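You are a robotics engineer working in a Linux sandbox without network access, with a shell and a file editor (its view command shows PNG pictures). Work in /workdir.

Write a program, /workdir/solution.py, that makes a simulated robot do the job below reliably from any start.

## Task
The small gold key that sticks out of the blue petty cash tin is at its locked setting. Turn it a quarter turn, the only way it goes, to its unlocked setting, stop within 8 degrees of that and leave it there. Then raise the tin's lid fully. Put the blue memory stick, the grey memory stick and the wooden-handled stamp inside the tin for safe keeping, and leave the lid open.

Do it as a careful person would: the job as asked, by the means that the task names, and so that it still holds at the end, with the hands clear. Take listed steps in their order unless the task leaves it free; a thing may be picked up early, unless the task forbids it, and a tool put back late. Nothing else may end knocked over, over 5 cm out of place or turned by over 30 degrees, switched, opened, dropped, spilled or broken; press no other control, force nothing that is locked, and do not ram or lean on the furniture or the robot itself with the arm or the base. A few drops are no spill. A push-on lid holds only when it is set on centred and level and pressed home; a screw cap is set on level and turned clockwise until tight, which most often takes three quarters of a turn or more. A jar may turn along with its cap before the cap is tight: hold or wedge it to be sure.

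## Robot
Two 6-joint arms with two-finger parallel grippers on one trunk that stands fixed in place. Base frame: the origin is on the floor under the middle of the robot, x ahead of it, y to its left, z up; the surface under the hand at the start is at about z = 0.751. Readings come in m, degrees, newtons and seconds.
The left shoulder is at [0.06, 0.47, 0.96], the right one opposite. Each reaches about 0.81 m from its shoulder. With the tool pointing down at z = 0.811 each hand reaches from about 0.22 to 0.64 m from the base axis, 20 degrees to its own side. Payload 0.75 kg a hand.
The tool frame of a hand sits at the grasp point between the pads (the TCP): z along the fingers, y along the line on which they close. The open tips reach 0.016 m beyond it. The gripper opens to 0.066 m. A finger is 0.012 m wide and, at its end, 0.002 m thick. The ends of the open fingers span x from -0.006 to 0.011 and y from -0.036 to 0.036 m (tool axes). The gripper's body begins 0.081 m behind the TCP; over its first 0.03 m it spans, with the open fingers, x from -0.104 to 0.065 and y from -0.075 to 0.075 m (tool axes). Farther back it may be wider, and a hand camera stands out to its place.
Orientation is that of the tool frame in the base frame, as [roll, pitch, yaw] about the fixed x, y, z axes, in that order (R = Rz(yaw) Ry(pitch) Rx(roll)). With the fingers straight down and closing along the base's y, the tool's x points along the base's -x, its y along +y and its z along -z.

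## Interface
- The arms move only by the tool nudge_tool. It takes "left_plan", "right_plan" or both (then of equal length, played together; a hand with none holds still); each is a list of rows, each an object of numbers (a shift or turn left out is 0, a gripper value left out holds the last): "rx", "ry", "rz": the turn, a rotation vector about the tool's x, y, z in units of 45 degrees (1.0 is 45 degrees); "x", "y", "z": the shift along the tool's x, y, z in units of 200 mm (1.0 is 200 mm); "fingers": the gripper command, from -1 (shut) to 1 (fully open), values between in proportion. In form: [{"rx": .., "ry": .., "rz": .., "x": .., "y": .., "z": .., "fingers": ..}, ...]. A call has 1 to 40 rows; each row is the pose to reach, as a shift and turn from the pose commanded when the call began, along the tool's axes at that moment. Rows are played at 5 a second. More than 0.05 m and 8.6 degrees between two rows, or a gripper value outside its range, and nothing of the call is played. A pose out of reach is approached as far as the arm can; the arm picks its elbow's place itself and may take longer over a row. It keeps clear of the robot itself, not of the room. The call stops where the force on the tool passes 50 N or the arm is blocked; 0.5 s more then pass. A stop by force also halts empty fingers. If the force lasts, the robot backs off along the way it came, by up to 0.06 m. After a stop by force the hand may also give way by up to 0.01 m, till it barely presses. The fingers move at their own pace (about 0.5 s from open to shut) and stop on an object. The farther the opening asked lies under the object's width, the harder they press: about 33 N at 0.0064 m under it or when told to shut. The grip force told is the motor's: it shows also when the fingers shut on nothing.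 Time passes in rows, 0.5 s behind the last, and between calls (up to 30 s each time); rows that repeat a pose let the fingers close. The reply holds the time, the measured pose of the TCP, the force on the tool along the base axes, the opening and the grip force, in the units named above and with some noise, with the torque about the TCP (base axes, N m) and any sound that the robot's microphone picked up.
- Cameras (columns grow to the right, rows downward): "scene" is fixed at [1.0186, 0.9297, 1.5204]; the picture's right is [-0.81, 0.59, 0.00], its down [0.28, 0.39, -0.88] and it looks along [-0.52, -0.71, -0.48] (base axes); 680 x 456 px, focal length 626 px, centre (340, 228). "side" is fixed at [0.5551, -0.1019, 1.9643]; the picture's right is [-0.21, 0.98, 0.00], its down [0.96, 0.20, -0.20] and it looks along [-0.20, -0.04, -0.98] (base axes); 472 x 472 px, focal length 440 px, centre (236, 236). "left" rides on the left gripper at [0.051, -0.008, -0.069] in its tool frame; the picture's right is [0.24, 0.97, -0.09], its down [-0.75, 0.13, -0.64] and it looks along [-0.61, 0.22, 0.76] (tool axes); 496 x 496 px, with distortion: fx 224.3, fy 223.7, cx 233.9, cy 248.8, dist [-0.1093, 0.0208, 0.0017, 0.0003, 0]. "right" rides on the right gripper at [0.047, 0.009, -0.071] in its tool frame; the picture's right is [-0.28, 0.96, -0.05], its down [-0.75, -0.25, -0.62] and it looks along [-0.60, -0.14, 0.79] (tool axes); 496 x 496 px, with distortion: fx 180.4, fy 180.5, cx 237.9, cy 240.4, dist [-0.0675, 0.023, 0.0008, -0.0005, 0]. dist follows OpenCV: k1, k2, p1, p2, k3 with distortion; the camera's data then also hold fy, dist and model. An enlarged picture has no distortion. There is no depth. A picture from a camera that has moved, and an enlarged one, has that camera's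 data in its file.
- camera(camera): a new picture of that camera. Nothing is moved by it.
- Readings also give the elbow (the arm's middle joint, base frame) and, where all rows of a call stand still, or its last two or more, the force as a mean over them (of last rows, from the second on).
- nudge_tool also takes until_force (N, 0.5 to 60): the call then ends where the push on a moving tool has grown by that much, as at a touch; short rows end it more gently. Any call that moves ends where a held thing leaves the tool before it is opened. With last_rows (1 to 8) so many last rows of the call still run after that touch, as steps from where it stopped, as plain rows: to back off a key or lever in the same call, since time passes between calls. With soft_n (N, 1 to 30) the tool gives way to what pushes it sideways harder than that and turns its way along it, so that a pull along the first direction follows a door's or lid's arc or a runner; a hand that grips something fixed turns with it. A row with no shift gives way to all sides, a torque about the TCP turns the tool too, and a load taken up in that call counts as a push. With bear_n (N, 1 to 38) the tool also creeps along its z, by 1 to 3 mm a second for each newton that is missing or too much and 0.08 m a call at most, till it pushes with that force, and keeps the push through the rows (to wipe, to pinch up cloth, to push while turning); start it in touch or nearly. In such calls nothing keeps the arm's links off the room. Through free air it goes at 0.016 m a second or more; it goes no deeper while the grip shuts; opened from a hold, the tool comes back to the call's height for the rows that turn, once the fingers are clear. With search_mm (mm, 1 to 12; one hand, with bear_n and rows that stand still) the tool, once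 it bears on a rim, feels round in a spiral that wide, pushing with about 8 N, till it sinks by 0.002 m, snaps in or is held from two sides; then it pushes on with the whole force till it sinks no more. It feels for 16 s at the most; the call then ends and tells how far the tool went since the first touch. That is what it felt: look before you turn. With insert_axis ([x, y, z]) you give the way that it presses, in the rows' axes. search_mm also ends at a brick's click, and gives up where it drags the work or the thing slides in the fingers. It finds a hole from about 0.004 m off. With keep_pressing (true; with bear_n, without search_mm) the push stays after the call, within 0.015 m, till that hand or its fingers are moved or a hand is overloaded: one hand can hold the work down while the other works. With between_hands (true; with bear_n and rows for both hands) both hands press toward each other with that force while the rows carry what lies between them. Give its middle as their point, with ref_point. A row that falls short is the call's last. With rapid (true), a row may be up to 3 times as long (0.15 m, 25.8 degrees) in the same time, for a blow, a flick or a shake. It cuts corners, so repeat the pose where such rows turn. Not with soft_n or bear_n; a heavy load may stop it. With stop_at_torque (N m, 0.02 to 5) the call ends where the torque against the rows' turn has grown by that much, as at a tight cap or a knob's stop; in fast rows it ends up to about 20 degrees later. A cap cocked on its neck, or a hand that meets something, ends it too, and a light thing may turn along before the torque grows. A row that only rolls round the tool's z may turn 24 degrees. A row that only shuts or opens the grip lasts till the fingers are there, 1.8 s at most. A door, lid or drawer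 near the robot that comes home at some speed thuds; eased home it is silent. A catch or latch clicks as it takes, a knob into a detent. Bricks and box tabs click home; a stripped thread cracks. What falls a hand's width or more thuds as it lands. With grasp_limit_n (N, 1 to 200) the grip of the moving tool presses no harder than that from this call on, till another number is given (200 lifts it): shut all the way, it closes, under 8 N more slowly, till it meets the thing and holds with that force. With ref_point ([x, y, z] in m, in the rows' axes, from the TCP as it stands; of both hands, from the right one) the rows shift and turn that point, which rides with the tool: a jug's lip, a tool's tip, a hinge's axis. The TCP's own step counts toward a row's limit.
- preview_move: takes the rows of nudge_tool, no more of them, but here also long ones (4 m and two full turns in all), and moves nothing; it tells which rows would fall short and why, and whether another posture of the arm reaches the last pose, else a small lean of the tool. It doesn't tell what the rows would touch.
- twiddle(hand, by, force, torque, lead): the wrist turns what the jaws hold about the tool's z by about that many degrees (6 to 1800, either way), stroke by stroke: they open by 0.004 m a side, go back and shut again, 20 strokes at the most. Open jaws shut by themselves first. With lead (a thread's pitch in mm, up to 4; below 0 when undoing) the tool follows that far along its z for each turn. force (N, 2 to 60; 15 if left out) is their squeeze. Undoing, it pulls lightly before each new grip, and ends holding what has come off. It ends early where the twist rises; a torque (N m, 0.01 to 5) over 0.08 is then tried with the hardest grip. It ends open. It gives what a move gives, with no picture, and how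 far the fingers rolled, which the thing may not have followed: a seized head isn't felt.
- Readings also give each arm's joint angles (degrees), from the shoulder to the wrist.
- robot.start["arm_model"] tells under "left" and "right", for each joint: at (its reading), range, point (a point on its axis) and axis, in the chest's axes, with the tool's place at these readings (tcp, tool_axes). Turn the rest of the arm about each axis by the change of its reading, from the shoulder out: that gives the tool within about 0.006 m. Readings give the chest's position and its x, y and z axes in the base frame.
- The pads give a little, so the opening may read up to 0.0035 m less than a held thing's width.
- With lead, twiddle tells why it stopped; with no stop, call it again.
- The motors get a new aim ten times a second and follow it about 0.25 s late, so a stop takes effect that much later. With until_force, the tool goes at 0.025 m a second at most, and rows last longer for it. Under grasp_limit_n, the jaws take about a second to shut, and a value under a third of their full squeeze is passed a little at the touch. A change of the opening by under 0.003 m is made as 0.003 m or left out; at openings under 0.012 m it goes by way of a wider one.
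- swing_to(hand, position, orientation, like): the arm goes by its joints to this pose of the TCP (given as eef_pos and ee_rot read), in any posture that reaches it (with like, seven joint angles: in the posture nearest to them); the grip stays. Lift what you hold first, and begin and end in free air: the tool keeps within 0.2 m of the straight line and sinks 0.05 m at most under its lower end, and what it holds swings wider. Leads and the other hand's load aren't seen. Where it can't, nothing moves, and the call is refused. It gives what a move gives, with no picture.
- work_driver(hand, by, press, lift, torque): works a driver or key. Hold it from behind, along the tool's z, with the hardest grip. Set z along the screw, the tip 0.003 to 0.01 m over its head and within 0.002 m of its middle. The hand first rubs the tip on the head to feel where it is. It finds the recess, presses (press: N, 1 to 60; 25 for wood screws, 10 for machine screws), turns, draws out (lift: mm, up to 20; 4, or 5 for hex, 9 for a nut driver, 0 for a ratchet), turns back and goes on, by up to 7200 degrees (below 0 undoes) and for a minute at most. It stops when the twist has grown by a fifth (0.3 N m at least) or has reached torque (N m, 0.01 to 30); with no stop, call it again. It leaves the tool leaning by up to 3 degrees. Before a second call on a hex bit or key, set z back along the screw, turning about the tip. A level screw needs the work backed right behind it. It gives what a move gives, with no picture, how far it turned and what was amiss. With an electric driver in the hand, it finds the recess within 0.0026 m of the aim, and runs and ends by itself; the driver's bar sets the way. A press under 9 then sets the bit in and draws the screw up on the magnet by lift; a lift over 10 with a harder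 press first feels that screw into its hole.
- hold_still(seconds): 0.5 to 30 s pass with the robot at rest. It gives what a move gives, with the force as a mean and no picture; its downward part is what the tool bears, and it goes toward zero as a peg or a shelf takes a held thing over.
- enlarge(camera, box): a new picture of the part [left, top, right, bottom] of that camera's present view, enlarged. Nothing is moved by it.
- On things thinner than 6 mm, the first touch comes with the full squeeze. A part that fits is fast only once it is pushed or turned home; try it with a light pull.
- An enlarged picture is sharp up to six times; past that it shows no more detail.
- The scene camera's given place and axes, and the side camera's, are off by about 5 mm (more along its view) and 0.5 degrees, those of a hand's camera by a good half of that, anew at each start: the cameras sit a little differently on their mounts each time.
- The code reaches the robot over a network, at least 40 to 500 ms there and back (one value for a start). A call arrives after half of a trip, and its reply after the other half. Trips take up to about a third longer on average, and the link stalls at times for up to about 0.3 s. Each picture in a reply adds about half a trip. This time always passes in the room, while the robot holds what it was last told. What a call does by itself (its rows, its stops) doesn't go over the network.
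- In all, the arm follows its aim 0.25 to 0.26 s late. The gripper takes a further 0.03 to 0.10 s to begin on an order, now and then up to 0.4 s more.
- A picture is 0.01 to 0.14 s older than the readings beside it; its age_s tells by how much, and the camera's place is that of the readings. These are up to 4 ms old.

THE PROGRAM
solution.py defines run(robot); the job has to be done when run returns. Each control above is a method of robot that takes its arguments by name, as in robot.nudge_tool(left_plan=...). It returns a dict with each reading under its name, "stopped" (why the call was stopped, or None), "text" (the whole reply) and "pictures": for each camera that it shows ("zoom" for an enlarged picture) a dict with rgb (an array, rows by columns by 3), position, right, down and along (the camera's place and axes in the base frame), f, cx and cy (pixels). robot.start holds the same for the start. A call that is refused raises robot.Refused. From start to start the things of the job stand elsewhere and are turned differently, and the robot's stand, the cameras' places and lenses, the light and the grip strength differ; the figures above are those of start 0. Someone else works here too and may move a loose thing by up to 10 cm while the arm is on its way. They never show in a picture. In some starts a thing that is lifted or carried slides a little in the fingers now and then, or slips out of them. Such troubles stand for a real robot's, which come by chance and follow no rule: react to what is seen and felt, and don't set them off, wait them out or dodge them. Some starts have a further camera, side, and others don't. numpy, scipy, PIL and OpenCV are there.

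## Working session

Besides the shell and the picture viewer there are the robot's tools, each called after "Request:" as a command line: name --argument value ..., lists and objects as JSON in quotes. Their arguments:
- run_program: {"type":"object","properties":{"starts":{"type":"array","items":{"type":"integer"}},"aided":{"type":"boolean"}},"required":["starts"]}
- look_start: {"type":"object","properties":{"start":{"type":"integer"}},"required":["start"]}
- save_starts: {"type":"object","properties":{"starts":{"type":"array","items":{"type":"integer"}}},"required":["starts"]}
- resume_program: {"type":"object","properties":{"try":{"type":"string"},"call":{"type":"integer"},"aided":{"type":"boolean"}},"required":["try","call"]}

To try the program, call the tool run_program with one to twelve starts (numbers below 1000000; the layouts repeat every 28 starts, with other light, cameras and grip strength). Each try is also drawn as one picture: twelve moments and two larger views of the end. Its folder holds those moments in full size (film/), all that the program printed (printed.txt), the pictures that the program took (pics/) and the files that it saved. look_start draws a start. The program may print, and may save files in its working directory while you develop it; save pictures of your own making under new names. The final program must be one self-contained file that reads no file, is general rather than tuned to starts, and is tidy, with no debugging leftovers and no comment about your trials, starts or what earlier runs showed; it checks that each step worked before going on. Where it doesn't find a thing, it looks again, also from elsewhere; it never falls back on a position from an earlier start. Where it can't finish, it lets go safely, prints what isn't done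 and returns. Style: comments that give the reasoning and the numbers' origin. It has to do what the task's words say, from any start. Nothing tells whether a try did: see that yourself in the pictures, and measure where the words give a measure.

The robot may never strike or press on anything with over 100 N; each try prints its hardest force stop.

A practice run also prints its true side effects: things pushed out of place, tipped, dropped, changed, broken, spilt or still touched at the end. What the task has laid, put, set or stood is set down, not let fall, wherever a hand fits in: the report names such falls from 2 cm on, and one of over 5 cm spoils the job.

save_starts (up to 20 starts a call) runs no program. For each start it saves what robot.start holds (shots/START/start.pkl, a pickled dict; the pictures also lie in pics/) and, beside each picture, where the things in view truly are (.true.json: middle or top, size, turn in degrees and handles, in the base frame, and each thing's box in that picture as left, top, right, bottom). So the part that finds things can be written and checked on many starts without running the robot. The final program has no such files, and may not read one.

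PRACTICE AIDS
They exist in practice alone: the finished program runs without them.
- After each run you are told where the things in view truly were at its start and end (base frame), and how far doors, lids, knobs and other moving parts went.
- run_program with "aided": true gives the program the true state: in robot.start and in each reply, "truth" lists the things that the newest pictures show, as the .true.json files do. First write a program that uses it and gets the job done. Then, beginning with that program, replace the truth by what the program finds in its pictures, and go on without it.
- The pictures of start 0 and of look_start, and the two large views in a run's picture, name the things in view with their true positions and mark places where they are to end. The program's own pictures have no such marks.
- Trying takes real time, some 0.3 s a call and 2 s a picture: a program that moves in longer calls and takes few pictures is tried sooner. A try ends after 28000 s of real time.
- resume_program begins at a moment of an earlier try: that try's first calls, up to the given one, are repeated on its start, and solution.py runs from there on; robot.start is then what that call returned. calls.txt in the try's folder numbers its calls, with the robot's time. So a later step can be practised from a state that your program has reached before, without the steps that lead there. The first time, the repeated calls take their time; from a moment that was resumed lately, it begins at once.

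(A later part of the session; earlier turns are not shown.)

```bash
cd /workdir && cat src/30_arm.py && cat dev/hooks.py
```

```text
# ---------------------------------------------------------------- the arm

OPEN = 0.066   # the gripper's full opening
TIP = 0.016    # how far the fingertips reach beyond the TCP
PAD_X = 0.003  # the middle of the pads lies this far along the tool's x


def finger_corners(width, side, length):
    """The end of a finger, a wedge, in tool axes; side is -1 or 1."""
    return np.array([[PAD_X + s * (0.005 + 0.255 * d),
                      side * (width / 2 + 0.0535 * d + outer * (0.0017 + 0.242 * d)), TIP - d]
                     for d in (0, length) for s in (-1, 1) for outer in (0, 1)])


def hand_points(width):
    """Points, at most 12 mm apart, all over the hand with its fingers so far open (tool axes)."""
    rail = max(0.062, width / 2 + 0.042)
    points = [[PAD_X + s * (0.005 + 0.255 * d), side * (width / 2 + 0.002 + 0.3 * d + 3 * d * d), TIP - d]
              for d in np.linspace(0, 0.06, 7) for s in (-1, -0.3, 0.3, 1) for side in (-1, 1)]
    for low, high in (([-0.02, -rail, -0.092], [0.022, rail, -0.066]),
                      ([0.03, -0.02, -0.09], [0.068, 0.02, -0.066]),       # the hand camera
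                      ([-0.104, -0.022, -0.135], [-0.05, 0.022, -0.088]),  # the block opposite it
                      ([-0.03, -0.03, -0.22], [0.03, 0.03, -0.1])):        # motor and wrist
        grid = np.array(list(itertools.product(*[np.linspace(a, b, int((b - a) / 0.012) + 2)
                                                 for a, b in zip(low, high)])))
        points += list(grid[box_distance(grid, np.array(low), np.array(high)) > -1e-6])
    return np.array(points)


class Linkage:
    """The kinematics of one arm: waist, shoulder, elbow and a wrist whose three axes meet."""

    # The joints' axes with all of them at zero, where forearm and hand point straight up.
    AXES = np.array([-UP, Y, Y, -UP, Y, -UP])

    def __init__(self, start, side):
        model = start["arm_model"][side]
        self.low, self.high = np.delete(model["range"], 2, 0).T  # the third reading never moves
        shoulder, elbow, wrist = np.array(model["point"])[[1, 3, 5]]
        self.lengths = np.linalg.norm([elbow - shoulder, wrist - elbow, model["tcp"] - wrist], axis=1)
        self.shoulder = shoulder + start["chest position"]
        # The upper arm is cranked, so the arm is straight where the elbow reads this angle.
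        bend = np.degrees(np.arccos(unit(elbow - shoulder) @ unit(wrist - elbow)))
        self.crank = model["at"][3] - bend

    def chain(self, q):
        """The tool's pose, and a point and the direction of each joint's axis."""
        upper, fore, hand = self.lengths
        links = [0 * UP, rot(Y, self.crank) @ UP * upper, UP * fore, 0 * UP, 0 * UP, UP * hand]
        R, points, axes = np.eye(3), [self.shoulder], []
        for axis, angle, link in zip(self.AXES, q, links):
            axes.append(R @ axis)
            R = R @ turn(axis * angle)
            points.append(points[-1] + R @ link)
        return Pose(points[-1], R), np.array(points[:-1]), np.array(axes)

    def pose(self, q):
        return self.chain(q)[0]

    def solve(self, poses):
        """The joint angles along a path, elbow up; out of reach, those of the arm stretched that way."""
        upper, fore, hand = self.lengths
        R = np.array([pose.R for pose in poses])
        wrist = np.array([pose.p for pose in poses]) - hand * R[:, :, 2] - self.shoulder
        far = np.linalg.norm(wrist, axis=1)
        waist = np.arctan2(wrist[:, 1], wrist[:, 0])
        bend = np.arccos(np.clip((far ** 2 - upper ** 2 - fore ** 2) / (2 * upper * fore), -1, 1))
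        lean = np.arccos(wrist[:, 2] / far) - np.arctan2(fore * np.sin(bend), upper + fore * np.cos(bend))
        M = Rotation.from_euler("ZY", np.c_[waist, lean + bend]).inv().as_matrix() @ R
        q = np.c_[-waist, lean, bend, -np.arctan2(M[:, 1, 2], M[:, 0, 2]),
                  np.arccos(np.clip(M[:, 2, 2], -1, 1)), -np.arctan2(M[:, 2, 1], -M[:, 2, 0])]
        return np.degrees(np.unwrap(q, axis=0)) + [0, -self.crank, self.crank, 0, 0, 0]

    def room(self, path):
        """The fewest degrees left on a path to a joint's limit, or to a straight elbow or wrist."""
        return min((path - self.low).min(), (self.high - path).min(),
                   (path[:, 2].min() - self.crank - 9) / 3, (path[:, 4].min() - 12) / 2)

    def raised(self, pose, by):
        """A pose shifted, and drawn toward the shoulder if that would take it out of reach."""
        upper, fore, hand = self.lengths
        wrist = pose([0, 0, -hand]) - self.shoulder
        most = max(np.linalg.norm(wrist), 0.96 * (upper + fore))
        wrist += by
        excess = np.linalg.norm(wrist[:2]) - np.sqrt(max(most ** 2 - wrist[2] ** 2, 0.04))
        return pose.shifted(by - unit(wrist * [1, 1, 0]) * max(excess, 0))

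    def weight(self, q):
        """The torque of the arm's own weight on each joint, in N m."""
        pose, points, axes = self.chain(q)
        masses = [(0.85, points[2], 2), (0.6, points[4], 3), (0.9, pose([0, 0, -0.1]), 6)]
        return sum(9.81 * kg * np.sum(np.cross(at - points, UP) * axes, axis=1) * (np.arange(6) < by)
                   for kg, at, by in masses)


class Arm(Linkage):
    """Moves one arm to true poses, allowing for sag, friction and misread joint angles."""

    # Measured on each joint: it gives by SAG degrees per N m of weight, and friction holds it
    # short of its aim by DRAG degrees plus LOADED_DRAG per N m.
    SAG = np.array([0, 0.155, 0.10, 0.46, 0.6, 0])
    DRAG = np.array([0.17, 0.64, 0.45, 0.2, 0.3, 0.2])
    LOADED_DRAG = np.array([0, 0.055, 0, 0.04, 0, 0])

    def __init__(self, robot, side):
        super().__init__(robot.start, side)
        self.robot, self.side = robot, side
        self.misread = np.zeros(6)  # true joint angles less those read; learnt from the pictures
        self.read(robot.start)
        self.at_start = self.reading
        self.aim = None  # the pose last commanded, from which the rows of a call count

    def read(self, reply):
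        def value(name):
            return reply[f"{self.side}_{name}"]
        self.reading = Pose(value("eef_pos"),
                            Rotation.from_euler("xyz", value("ee_rot"), degrees=True).as_matrix())
        self.read_q = self.solve([self.reading])[0]
        self.width, self.force = value("grip_width"), np.array(value("wrist_force"))
        return reply

    @property
    def q(self):
        return self.read_q + self.misread

    @property
    def now(self):
        return self.pose(self.q)

    def command_for(self, q, way):
        """The pose to command so that the joints, turning the given ways, get to q."""
        weight = self.weight(q)
        return self.pose(q - self.misread + self.SAG * weight
                         + (self.DRAG + self.LOADED_DRAG * np.abs(weight)) * way)

    def take_aim(self):
        """Command the present pose outright, for when the last aim isn't known."""
        self.aim = self.command_for(self.q, 0)
        with warnings.catch_warnings():
            warnings.simplefilter("ignore")  # a level tool is in gimbal lock, which does no harm
            angles = Rotation.from_matrix(self.aim.R).as_euler("xyz", degrees=True)
        try:
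            self.read(self.robot.swing_to(hand=self.side, position=self.aim.p.tolist(),
                                          orientation=angles.tolist()))
        except self.robot.Refused:
            self.aim = self.reading

    def send(self, rows, **options):
        return self.read(self.robot.nudge_tool(**{self.side + "_plan": rows}, **options))

    def play(self, path, width=None, rapid=False):
        """Go through these joint angles, one a row."""
        if self.aim is None:
            self.take_aim()
        aims, last = [self.aim], self.q
        for q in path:
            before, aim = aims[-1], self.command_for(q, np.clip((q - last) / 0.08, -1, 1))
            shift, angle = before.gap(aim)
            # A row may go 0.05 m and 8.6 degrees, a rapid one three times as far.
            parts = int(max(shift / 0.045, angle / 8.5) / (3 if rapid else 1)) + 1
            aims += [before.toward(aim, (k + 1) / parts) for k in range(parts)]
            last = q
        for first in range(1, len(aims), 40):
            rows = []
            for aim in aims[first:first + 40]:
                step = self.aim.inverse() * aim
                numbers = np.r_[step.p / 0.2, rotvec(step.R) / 45].tolist()
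                rows.append(dict(zip(("x", "y", "z", "rx", "ry", "rz"), numbers)))
                if width is not None:
                    rows[-1]["fingers"] = 2 * width / OPEN - 1
            stopped = self.send(rows, rapid=rapid)["stopped"]
            self.aim = None if stopped else aim
            if stopped:
                raise Stopped(stopped)

    def move(self, *goals, speed=0.12, width=None):
        """Go in straight lines through the goals, at so many m/s (and 250 degrees to the metre)."""
        poses = [self.now]
        for goal in goals:
            start = poses[-1]
            shift, angle = start.gap(goal)
            rows = int(max(shift, angle / 250) / speed * 5) + 1
            poses += [start.toward(goal, (k + 1) / rows) for k in range(rows)]
        path = self.solve(poses)
        if self.room(path) < min(-2.5, self.room(path[:1])):
            raise Failure("a pose is out of the arm's reach")
        self.play(path[1:], width)

    def settle(self, goal, within=0.0012):
        """Work the hand up to a pose against the joints' friction."""
        for _ in range(3):
            shift, angle = self.now.gap(goal)
            if shift < within and angle < 1.5:
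                break
            self.move(goal)

    def grip(self, width, force=200):
        self.send([{"fingers": 2 * width / OPEN - 1}], grasp_limit_n=force)




# ---- development hooks
import pickle as _pk, traceback as _tb, sys as _sys
np.set_printoptions(precision=4, suppress=True, linewidth=250)
_S = dict(n=0, truth={}, t=0, calls=0, log=None)
def log(*a):
    if _S['log'] is None: _S['log'] = open('log.txt', 'w')
    _S['log'].write(' '.join(' '.join(map(str, a)).split()) + '\n'); _S['log'].flush()
def _who(k=2):
    f = _sys._getframe(k); o = []
    while f and len(o) < 3:
        if f.f_code.co_name not in ('w', 'go', 'move', 'play', 'send', 'sweep', 'sweep_to', 'run', '<genexpr>', '<lambda>') and f.f_code.co_filename == log.__code__.co_filename: o.append(f.f_code.co_name)
        f = f.f_back
    return '<'.join(o[:2])
class _Robot:
    def __init__(s, r): s._r = r; s.start = r.start; s.Refused = r.Refused; s._t(r.start)
    def _t(s, r):
        for t in r.get('truth') or []: _S['truth'][t['name']] = t
        _S['t'] = r.get('t', _S['t']); _S['last'] = r
    def __getattr__(s, k):
        def call(**kw):
            try: r = getattr(s._r, k)(**kw)
            except s.Refused as e: log('REFUSED', k, e); raise
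            _S['calls'] += 1; s._t(r)
            x = [l for l in r['text'].split('\n') if l.startswith('heard')]
            if x or r['stopped']: log('!!', k, r['stopped'], x)
            return r
        return call
def _wrap(cls, name, after):
    f = getattr(cls, name)
    def w(self, *a, **k):
        r = f(self, *a, **k); after(self, r, *a, **k); return r
    setattr(cls, name, w)
def _play(s, r, path, *a, **k):
    g = s.pose(path[-1]); n = s.now
    log(f"c{_S['calls']} t{_S['t']:.0f} play {_who()} n={len(path)} p={n.p.round(3)} err={((n.p-g.p)*1000).round(1)} {n.gap(g)[1]:.1f}d q={s.q.round(0)} F={s.force.round(0)} w={s.width}")
    _S.setdefault('moves', []).append(dict(path=np.array(path), q=s.q, F=s.force, who=_who(), ok=r))
_wrap(Arm, 'play', _play)
_wrap(Arm, 'grip', lambda s, r, *a, **k: log(f"c{_S['calls']} grip {a} w={s.width} gf={_S['last'].get(s.side+'_finger_force')} p={s.now.p} F={s.force.round(0)}"))
def _pic(j, v, kind, *a, **k):
    _S['n'] += 1; v.n = _S['n']; arm = j.arm
    pic = dict(_S['last']['pictures']['zoom'])
    d = dict(pic=pic, cam=arm.side if kind == 'hand' else kind, truth=dict(_S['truth']), now=_S['last'].get('truth'), x=j.belief.x.copy(), cov=j.belief.cov.copy(), who=_who())
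    if arm: d.update(p=arm.reading.p, R=arm.reading.R, q=arm.read_q, w=arm.width)
    _pk.dump(d, open('v%02d.pkl' % v.n, 'wb')); log(f"c{_S['calls']} PIC v{v.n:02d} {kind} {_who()}")
_wrap(Job, 'picture', _pic)
def _truth():
    T = _S['truth']
    if 'petty cash tin' not in T: return ''
    t = T['petty cash tin']; g = lambda n: T.get(n, {}).get('now')
    return f"TRUE {t['centre'][:2]} {t['foot_top_z'][0]} {wrap(t['yaw']+180)} tilt{t['tilt']} lid {g('petty cash tin lid')} lock {g('petty cash tin lock')}"
def _match(b, r, v, fe, reach):
    f, q = r; o = ''
    if v.kind == 'hand':
        t0 = b.tin.inverse() * b.set_camera(v).tool; t1 = f.tin.inverse() * f.set_camera(v).tool
        o = f"tip {(t1([PAD_X,0,TIP])*1000).round(1)} innov {((t1.p-t0.p)*1000).round(1)} dq {f.x[:6].round(1)}"
    log(f"   match {fe.__name__[:3]} r{reach:.0f} q={q:.2f} tin {f.x[6:9].round(3)} {f.x[9]:.1f} s{f.x[10]:.3f} lid {f.x[11]:.1f} key {f.x[12]:.1f} {o} {_truth()}")
_wrap(Belief, 'match', _match)
_wrap(Job, 'choose', lambda j, r, *a, **k: log('   choose', _who(), r[0] if isinstance(r[0], tuple) and not isinstance(r[0][0], Pose) else '', round(r[1], 1)))
_run = run
def run(robot):
    try: _run(_Robot(robot))
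    except BaseException: log('CRASH', _tb.format_exc()); raise
    finally:
        log('END t', _S['t'], 'calls', _S['calls'], 'pics', _S['n']); _pk.dump(_S.get('moves'), open('moves.pkl', 'wb'))
```

```bash
cd /workdir && cat src/40_tin.py
```

```text
# ---------------------------------------------------------------- the tin
# Its axes: the origin in the middle of its foot, x along the hinge, y toward the key, z up.

def tin_shell(*levels):
    """Corners of a stack of rounded rectangles, each given as (height, inset from the rim)."""
    arc = np.radians([0, 30, 60, 90])
    return np.array([[sx * (0.1175 - inset + 0.0075 * np.cos(a)), sy * (0.0765 - inset + 0.0075 * np.sin(a)), z]
                     for z, inset in levels for sx in (-1, 1) for sy in (-1, 1) for a in arc])


HALF_LENGTH, HALF_DEPTH, RIM = 0.125, 0.084, 0.0535
HINGE = np.array([0, -0.0865, 0.054])
LOCK = np.array([0, 0.084, 0.033])
CIRCLE = np.array([[np.cos(a), np.sin(a)] for a in np.radians(np.arange(0, 360, 20))])
BODY, LID, KEY = 0, 1, 2
BLUE_PARTS = [(BODY, tin_shell((0, 0.0077), (0.004, 0.0057), (RIM, 0))),
              (LID, tin_shell((RIM, 0), (0.075, 0.0025), (0.077, 0.004), (0.081, 0.0125))),
              (LID, box_corners([-0.033, 0.083, 0.0565], [0.033, 0.0915, 0.0635]))]
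METAL_PARTS = [(BODY, LOCK + [[0.0085 * c, y, 0.0085 * s] for c, s in CIRCLE for y in (-0.002, 0.002)]),
               (KEY, LOCK + [[x, 0.0175 + 0.011 * c, 0.011 * s] for c, s in CIRCLE for x in (-0.001, 0.001)])]


class Belief:
    """A Kalman filter over the tin's pose and the errors of the arm and the cameras.

    The joint readings put a level hand up to 3 cm from where it is. The tin is a large target
    of known shape, so every picture of it also calibrates the arm.
    """

    JOINTS, TIN, YAW, SIZE, LID_ANGLE, KEY_ANGLE = slice(0, 6), slice(6, 10), 9, 10, 11, 12
    CAMERA = {"hand": slice(13, 19), "scene": slice(19, 25), "side": slice(25, 31)}
    SPREAD = np.r_[1.5, 1, 1, 2.5, 1.5, 1.5, [0.03] * 3, 6, 0.01, 0.1, 0.1,
                   [0.003] * 3, [0.3] * 3, ([0.006] * 3 + [0.5] * 3) * 2]

    def __init__(self):
        self.x = np.zeros(len(self.SPREAD))
        self.cov = np.diag(self.SPREAD ** 2)

    def copy(self):
        twin = Belief()
        twin.x, twin.cov = self.x.copy(), self.cov.copy()
        return twin

    def loosen(self, part, by):
        """Note that a part of the state may have changed by about so much."""
        extra = np.zeros(len(self.x))
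        extra[part] = by
        self.cov = self.cov + np.diag(extra ** 2)

    def spread(self, part):
        return np.sqrt(np.diag(self.cov)[part])

    def forget_arm(self):
        for i in np.r_[self.JOINTS, self.CAMERA["hand"]]:
            self.x[i] = self.cov[i] = self.cov[:, i] = 0
            self.cov[i, i] = self.SPREAD[i] ** 2

    def forget_tin(self, place):
        """Begin anew with the tin at about (x, y, z, yaw)."""
        self.x[self.TIN] = place
        self.loosen(self.TIN, self.SPREAD[self.TIN])

    @property
    def tin(self):
        return level_pose(self.x[6:9], self.x[9])

    def placed(self, points, part=BODY, x=None):
        """Points of a part of the tin, given as with lid shut and key upright, in the base frame."""
        x = self.x if x is None else x
        points, part = np.asarray(points, float), np.asarray(part)[..., None]
        on_lid = HINGE + (points - HINGE) @ turn([x[self.LID_ANGLE], 0, 0]).T
        on_key = LOCK + (points - LOCK) @ turn([0, x[self.KEY_ANGLE], 0]).T
        points = np.where(part == LID, on_lid, np.where(part == KEY, on_key, points))
        return level_pose(x[6:9], x[9])(points * (1 + x[self.SIZE]))

    def set_camera(self, view, x=None):
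        """Give the view its camera's true pose."""
        x = self.x if x is None else x
        error = x[self.CAMERA[view.kind]]
        view.pose = Pose(view.mount.p + error[:3], turn(error[3:]) @ view.mount.R)
        if view.kind == "hand":
            view.tool = view.arm.pose(view.read_q + x[self.JOINTS])
            view.pose = view.tool * view.pose
        return view

    def refine(self, x, misfit, tolerance):
        """The state and covariance that best fit both this belief and a misfit (in pixels)."""
        prior = np.linalg.inv(self.cov / np.outer(self.SPREAD, self.SPREAD))
        for _ in range(2):
            base, J = misfit(x), jacobian(misfit, x, self.SPREAD * 0.01) * self.SPREAD
            step = np.zeros(len(x))
            for _ in range(5):
                # Neighbouring edge points share their errors, so all together count as 25.
                weight = min(1, 25 / len(base)) / (tolerance ** 2 + (base + J @ step) ** 2)
                normal = prior + J.T @ (J * weight[:, None])
                step = -np.linalg.solve(normal, prior @ ((x - self.x) / self.SPREAD) + J.T @ (weight * base))
            x = x + step * self.SPREAD
        return x, np.linalg.inv(normal) * np.outer(self.SPREAD, self.SPREAD)

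    def match(self, view, find_edges, reach):
        """Fit a model to the edges in a view, coarse to fine.

        Gives the belief that follows, and the share of the model's edge that was found.
        """
        fitted = self.copy()
        for reach in [*np.geomspace(max(reach, 4), 4, 6), 3]:
            points, normals, found, sought = find_edges(self.set_camera(view, fitted.x), fitted, reach)
            if len(found) < 20:
                return self, 0.0

            def misfit(x):
                return np.sum((self.set_camera(view, x).project(points(x)) - found) * normals, axis=1)
            fitted.x, fitted.cov = self.refine(fitted.x, misfit, reach / 8)
        return fitted, np.sum(np.abs(misfit(fitted.x)) < 1.2) / sought


def tin_edges(view, belief, reach):
    """Look across the tin's expected outlines for where the blue ends, and for the lid's seam."""
    def solids(parts):
        return [view.cover(belief.placed(corners, part)) for part, corners in parts]
    blue, metal = solids(BLUE_PARTS), solids(METAL_PARTS)
    seen = np.any(blue, axis=0) & (view.blue > 0.12)
    level = np.median(view.blue[seen]) if seen.any() else 0.3
    excess = cv2.GaussianBlur(view.rgb[..., 2] - view.rgb[..., :2].max(2), (0, 0), 0.8)
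    steps = np.arange(-int(reach) - 4, int(reach) + 4.1, 0.5)
    eye = belief.tin.local(view.pose.p)
    rows, sought = [], 0

    def seek(part, points, normals, seam=False):
        nonlocal sought
        pixels = view.project(belief.placed(points, part))
        lines = pixels[:, None] + normals[:, None] * steps[:, None]
        hue, shown = sample(view.blue, lines) / level, view.shows(lines)
        usable = shown[:, :-16] & shown[:, 16:]
        if seam:
            light = sample(view.rgb[..., 2], lines)
            score = 1 - light[:, 8:-8] / (np.minimum(light[:, :-16], light[:, 16:]) + 1)
            usable &= (hue[:, :-16] > 0.5) & (hue[:, 16:] > 0.5)
        else:
            along = sample(excess, lines)
            score = (along[:, 6:-10] - along[:, 10:-6]) / (np.abs(along[:, 2:-14]) + 15)
            usable &= (hue[:, 2:-14] > 0.5) & (hue[:, 14:-2] < 0.35)
        offset, good = best_on_lines(score * usable, steps[8:-8], 0.2)
        sought += view.shows(pixels, 4).sum()
        rows.append(np.c_[points, np.full(len(points), part), normals, pixels + normals * offset[:, None]][good])

    def covered(masks, pixels):
        return np.any([sample(mask.view(np.uint8), pixels) > 0 for mask in masks], axis=0)

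    for i, (part, corners) in enumerate(BLUE_PARTS + METAL_PARTS):
        points, normals = outline(view, lambda p: belief.placed(p, part), corners, 4 if i < 3 else 2)
        beside = view.project(belief.placed(points, part)) + 2 * normals
        if i < len(blue):
            free = ~covered(blue[:i] + blue[i + 1:] + metal, beside)
            free &= (points[:, 2] > 0.005) | (eye[2] > 0.005)  # from below, its stand hides the foot
            seek(part, points[free], normals[free])
        elif eye[1] > HALF_DEPTH:
            free = covered(blue, beside) & ~covered(metal, beside)
            seek(part, points[free], -normals[free])
    if belief.x[belief.LID_ANGLE] < 0.5:
        run = np.linspace(0.04, 0.115, 20)  # the lip hides the middle of the seam
        for axis, half in ((0, HALF_LENGTH), (1, HALF_DEPTH)):
            if abs(eye[axis]) > half + 0.3 * abs(eye[2] - RIM) and (axis == 0 or eye[1] > 0):
                points = np.tile([0, 0, RIM], (40, 1))
                points[:, axis] = np.sign(eye[axis]) * (half - 0.0005)
                points[:, 1 - axis] = np.r_[-run[::-1], run] if axis else np.linspace(-0.07, 0.07, 40)
                ends = view.project(belief.placed(points[[0, -1]]))
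                seek(BODY, points, np.tile(unit(ends[1] - ends[0]) @ [[0, -1], [1, 0]], (40, 1)), seam=True)
    rows = np.vstack(rows)
    return (lambda x: belief.placed(rows[:, :3], rows[:, 3], x)), rows[:, 4:6], rows[:, 6:], max(sought, 1)


def finger_edges(view, belief, reach):
    """Look across the expected outlines of the open fingertips for where the dark ends."""
    light = cv2.GaussianBlur(view.rgb.max(2), (0, 0), 0.8)
    steps = np.arange(-int(reach) - 2, int(reach) + 2.1, 0.5)
    both = [outline(view, view.tool, finger_corners(OPEN, side, 0.035), 3) for side in (-1, 1)]
    points, normals = map(np.vstack, zip(*both))
    real = points[:, 2] > TIP - 0.03  # where the model is cut off there is no edge
    points, normals = points[real], normals[real]
    pixels = view.project(view.tool(points))
    along = sample(light, pixels[:, None] + normals[:, None] * steps[:, None])
    offset, good = best_on_lines((along[:, 6:-2] - along[:, 2:-6]) / (along[:, :-8] + 40), steps[4:-4], 0.15)
    found = pixels + normals * offset[:, None]
    return (lambda x: view.tool(points[good])), normals[good], found[good], len(points)


def tin_guesses(view, height=None):
    """Rough places (x, y, z, yaw) of the shut tin: those whose outline best covers a blue patch."""
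    shape = np.vstack([corners for _, corners in BLUE_PARTS[:2]])
    middle = np.array([0, 0, 0.04])
    guesses = []
    for blob in blobs(grow(grow(view.blue > 0.17, 2), -3), 300)[:3]:
        blob = ndimage.binary_fill_holes(grow(blob, 1))
        ray = view.ray(pixels_of(blob).mean(0))
        for yaw in range(0, 180, 12):
            depth = 0.8 if height is None else (height + middle[2] - view.pose.p[2]) / min(ray[2], -0.05)
            for _ in range(3 if height is None else 1):
                place = view.pose.p + ray * depth - middle
                mask = view.cover(level_pose(place, yaw)(shape)) & ~view.hidden
                depth *= np.sqrt((mask.sum() + 1) / blob.sum())
            if 0.6 < place[2] < 1.15 and 0 < place[0] < 1.1 and abs(place[1]) < 1.2:  # on the desk
                guesses.append(((mask & blob).sum() / (mask | blob).sum() * blob.sum() ** 0.2, [*place, yaw]))
    return [np.array(place) for _, place in sorted(guesses, reverse=True)[:5]]


def lock_missing(view, belief):
    """Whether a view shows plain blue where lock and key are believed to be."""
    blue, metal = (belief.set_camera(view).cover(*[belief.placed(corners, part) for part, corners in parts])
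                   for parts in (BLUE_PARTS, METAL_PARTS))
    metal &= grow(blue, -1) & ~view.hidden
    facing = belief.tin.local(view.pose.p)[1] > HALF_DEPTH
    return facing and metal.sum() > 10 and np.median(view.blue[metal]) > 0.7 * np.median(view.blue[blue])


def best_angle(view, belief, which, angles):
    """The angle of the lid or the key at which the tin's blue best covers the blue in a view."""
    def agreement(angle):
        x = belief.x.copy()
        x[which] = angle
        blue, metal = (view.cover(*[belief.placed(corners, part, x) for part, corners in parts])
                       for parts in (BLUE_PARTS, METAL_PARTS))
        return np.sum(np.sign(view.blue - 0.13)[blue & ~metal & ~view.hidden])
    return max(angles, key=agreement)


def hide_fingers(view):
    """Mark the part of a hand camera's view that the fingers fill."""
    def finger(side):
        bulge = [[x, side * (view.opening / 2 + 0.022), -0.045] for x in (-0.02, 0.026)]
        return view.tool(np.vstack([finger_corners(view.opening, side, 0.08), bulge]))
    view.hidden = grow(view.cover(finger(-1), finger(1)), 2)
```

```bash
cd /workdir && cat src/50_things.py
```

```text
# ---------------------------------------------------------------- the reams under the tin

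REAMS = np.array([0.15, 0.106, 0.104])  # half their length, half their width, and the height of both


def find_reams(view, belief):
    """The pose of the top of the reams that lays most of their edges on edges in a view from the front."""
    light = cv2.GaussianBlur(np.log(view.grey + 20), (0, 0), 1)
    edge = cv2.GaussianBlur(np.minimum(np.hypot(*np.gradient(light)), 0.04), (0, 0), 1)
    unseen = view.hidden | view.cover(*[belief.placed(corners, part) for part, corners in BLUE_PARTS])
    edge[grow(unseen, 3)] = 0.012  # what is hidden speaks neither for a pose nor against it
    lines = [([-1, 1, z], [1, 1, z], 30) for z in (0, -0.5, -1)]
    lines += [([x, 1, 0], end, 10) for x in (-1, 1) for end in ([x, 1, -1], [x, 0, 0])]
    points = np.vstack([np.linspace(*line) for line in lines]) * REAMS
    shifts = np.array(list(itertools.product(np.arange(-0.04, 0.041, 0.002), np.arange(-0.06, 0.041, 0.002), [0])))
    best, most = None, 0
    for yaw in range(-12, 13):
        pixels = view.project(belief.tin(points @ rot(UP, yaw).T + shifts[:, None]))
        scores = sample(edge, pixels).mean(1)
        if scores.max() > most:
            best, most = level_pose(shifts[scores.argmax()], yaw), scores.max()
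    return belief.tin * best


# ---------------------------------------------------------------- the loose things

def ring(radius, z):
    return np.c_[CIRCLE[::2] * radius, np.full(len(CIRCLE) // 2, z)]


class Thing:
    """A thing to be put away. Its PARTS are convex solids in its own axes."""

    def __init__(self, name):
        self.name = name
        self.corners = np.vstack(self.PARTS + [self.PARTS[0] * [1, 1, 0]])
        self.low, self.high = self.corners.min(0), self.corners.max(0)
        self.pose = None      # where it was last seen or let go
        self.handled = False  # whether the hand has had it
        self.tumbled = False  # whether it may have fallen on another face

    def middle(self, pose=None):
        return (pose or self.pose)((self.low + self.high) / 2)

    @property
    def level(self):
        """The height of what it rests on."""
        return self.pose(self.corners)[:, 2].min()

    def boxes(self):
        return [(self.pose, part.min(0), part.max(0)) for part in self.PARTS] if self.pose else []

    @staticmethod
    def polish(score, pose):
        """Shift and turn a pose on its level to where it scores best; gives score and pose."""
        def moved(x):
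            return Pose(pose.p + [x[0] / 1000, x[1] / 1000, 0], rot(UP, 2 * x[2]) @ pose.R)
        best = minimize(lambda x: -score(moved(x)), np.zeros(3), method="Nelder-Mead",
                        options={"initial_simplex": 3 * np.eye(4, 3, -1), "xatol": 0.3, "fatol": 1})
        return -best.fun, moved(best.x)


class Stick(Thing):
    """A memory stick: plug, case and label. Its origin is under the label, its x toward the plug."""

    PARTS = [box_corners([0.021, -0.006, 0.002], [0.033, 0.006, 0.006]),
             box_corners([-0.021, -0.0085, 0], [0.021, 0.0085, 0.008]),
             box_corners([-0.0155, -0.0055, 0.008], [0.0155, 0.0055, 0.008])]
    # What is drawn to match a picture: the ground about it, its shadow, a plug at the other end
    # too (which end has the real one is settled afterwards), its parts and the label's letters.
    DRAWING = [box_corners([-0.041, -0.02, 0], [0.041, 0.02, 0.008]),
               box_corners([-0.025, -0.013, 0], [0.025, 0.013, 0]), PARTS[0] * [-1, 1, 1], *PARTS,
               box_corners([-0.011, -0.003, 0.008], [0.011, 0.003, 0.008])]
    GROUND, SHADOW, TAIL, PLUG, CASE, LABEL = range(6)
    SPARE, PITCH, TILTS = 0.016, 22, (0, 12, -12, 24, 36)

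    def __init__(self, name, is_blue):
        super().__init__(name)
        self.is_blue = is_blue

    def grips(self):
        """Ways to hold it, as (cost, point, heading of the fingers' travel, width, sideways leans).

        A sideways lean lifts one fingertip, which must still get hold of the 8 mm thick case.
        Where there is no room to hold it across, it just fits between the fingers end to end.
        """
        along = heading(self.pose.R[:, 0])
        return ([((off / 7) ** 2, self.pose([0.002, 0, 0.004]), along + side + off, 0.018, (0, 6, -6, 12, -12))
                 for side in (90, -90) for off in (0, 7, -7, 14, -14)]
                + [(12, self.middle(), along + side, 0.054, (0,)) for side in (0, 180)])

    def hold(self, pose):
        return pose.p

    def shift(self, before):
        """The move that takes a grasp planned for an earlier sighting to the latest one."""
        R = rot(UP, wrap(heading(self.pose.R[:, 0]) - heading(before.R[:, 0]), 180))
        return Pose(self.pose.p - R @ before.p, R)

    def guesses(self, view, centre, radius, possible):
        """Poses at which a top view of the level shows a framed label, or a plain bar of its size."""
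        steps = np.arange(-radius, radius, 0.002)
        places = centre + np.stack(np.meshgrid(steps, steps, [0]), -1)[:, :, 0]
        pixels = view.project(places + UP * self.high[2])
        top = sample(cv2.GaussianBlur(np.log(view.grey + 20), (0, 0), min(0.0007 * view.scale(centre), 3)), pixels)
        around = np.stack(np.meshgrid(*[np.arange(-16, 17) * 0.002] * 2), -1)
        guesses = []
        for inner, outer in [([0.016, 0.006], [0.021, 0.01])] + [([0.023, 0.01], [0.031, 0.018])] * self.tumbled:
            scores = []
            for yaw in range(0, 180, 10):
                offsets = np.abs(around @ rot(UP, yaw)[:2, :2])
                bar, window = (np.all(offsets < half, -1) / np.all(offsets < half, -1).sum() for half in (inner, outer))
                mean = cv2.filter2D(top, -1, window)
                spread = np.sqrt(cv2.filter2D(top * top, -1, window) - mean ** 2 + 0.04 ** 2)
                scores.append((cv2.filter2D(top, -1, bar) - mean) / spread)
            scores = np.abs(scores) if self.tumbled else np.array(scores)
            best = scores.max(0) * grow(view.shows(pixels), -4) * possible(places)
            peaks = np.argwhere((best == ndimage.maximum_filter(best, 5)) & (best > 0.4))
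            guesses += [level_pose(places[i, j], 10 * scores[:, i, j].argmax())
                        for i, j in sorted(peaks, key=lambda at: -best[tuple(at)])[:10]]
        return guesses

    def sightings(self, view, centre, radius, possible):
        """Its likely poses on the level of a centre, within a radius of it, each with a score."""
        for guess in self.guesses(view, centre, radius, possible):
            near = view.closeup(guess.p, 0.055)
            light = np.log(near.grey + 20)
            channels = np.array([light.ravel(), 1.5 * near.blue.ravel()])

            def draw(pose):
                return near.paint(*map(pose, self.DRAWING)) * ~near.hidden

            def explained(pose):
                """The share of the picture's variance that one colour for each region explains."""
                regions = draw(pose).ravel()
                count, squares, *sums = (np.bincount(regions, weights, 8)[1:7]
                                         for weights in (None, np.sum(channels ** 2, 0), *channels))
                plain = np.sum(np.sum(sums, 1) ** 2) / (count.sum() + 1e-6)
                return (np.sum(np.square(sums) / (count + 1e-6)) - plain) / (squares.sum() - plain + 2)

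            score, pose = self.polish(explained, guess)
            regions = draw(pose) == np.arange(1, 7)[:, None, None]
            if regions.sum((1, 2)).min() < 10:
                continue
            edges = np.hypot(*np.gradient(light))
            if edges[grow(regions[self.TAIL], 1)].mean() > edges[grow(regions[self.PLUG], 1)].mean():
                pose = pose * level_pose(0 * UP, 180)
            label = light[regions[self.LABEL]].mean() - light[regions[self.CASE]].mean()
            # From afar the blue case blurs with its white label.
            is_blue = np.median(near.blue[regions[self.CASE]]) > np.interp(view.scale(pose.p), [600, 1500], [0.075, 0.12])
            if is_blue == self.is_blue and score > 0.3 and 0.17 < label < (1.2 if is_blue else 0.65):
                yield score + min(label, 0.3) - min(light[regions[self.GROUND]].std(), 0.25), pose


class Stamp(Thing):
    """The stamp's wooden parts: block, neck and knob. Its origin is in the middle of its rubber face."""

    KNOB, KNOB_RADIUS = np.array([0, 0, 0.062]), 0.0155
    PARTS = [box_corners([-0.03, -0.014, 0.004], [0.03, 0.014, 0.017]),
             np.vstack([ring(0.007, 0.017), ring(0.007, 0.037)]),
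             np.vstack([ring(0.007, 0.037)] + [ring(0.0155 * np.cos(a), 0.062 + 0.0155 * np.sin(a))
                                               for a in np.radians([-30, 0, 25, 50, 75])])]
    RESTS = [np.eye(3), rot(X, 90), rot(Y, 108)]  # upright, on its side, and on one end and the knob
    SPARE, PITCH, TILTS = 0.026, 28, (0, 6)

    def hold(self, pose):
        return pose(self.KNOB)

    def shift(self, before):
        """The move that takes a grasp planned for an earlier sighting to the latest one."""
        return level_pose(self.pose(self.KNOB) - before(self.KNOB), 0)

    def grips(self):
        """Ways to hold it by the knob: from any side if it stands, across the handle if it lies."""
        handle = self.pose.R[:, 2]
        ways = (range(0, 360, 20) if handle[2] > 0.9 else
                [heading(handle) + side + off for side in (90, -90) for off in (0, 15, -15)])
        return [(0, self.pose(self.KNOB), way, 2 * self.KNOB_RADIUS, (0, 12, -12)) for way in ways]

    def sightings(self, view, centre, radius, possible):
        """Its likely poses on the level of a centre, within a radius of it, each with a score."""
        for blob in blobs(grow(view.warm > 0.24, -1) & ~view.hidden, 20)[:12]:
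            place = view.on_level(pixels_of(blob).mean(0), centre[2] + 0.025)
            area = blob.sum() / view.scale(place) ** 2
            if np.abs(place - centre)[:2].max() > radius or not 0.0005 < area < 0.008:
                continue
            near = view.closeup(place, 0.07)
            wood = np.clip((near.warm - 0.14) / 0.14, 0, 1) * ~near.hidden

            def overlap(pose):
                mask = near.cover(*map(pose, self.PARTS)) & ~near.hidden
                return wood[mask].sum() / (mask.sum() + wood[grow(mask, 8) & ~mask].sum() + 100)

            for rest in self.RESTS:
                poses = []
                for yaw in range(0, 360, 20):
                    pose = Pose(place, rot(UP, yaw) @ rest)
                    pose.p[2] += centre[2] - pose(self.corners)[:, 2].min()
                    pose.p[:2] -= pose.R[:2] @ self.KNOB / 2
                    drawn = pixels_of(near.cover(*map(pose, self.PARTS))).mean(0)
                    poses.append(pose.shifted(place - near.on_level(drawn, place[2])))
                score, pose = self.polish(overlap, max(poses, key=overlap))
                if rest is not self.RESTS[0] and not self.tumbled:
                    score -= 0.1
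                if score > 0.68 and possible(self.middle(pose)):
                    yield score, pose
```

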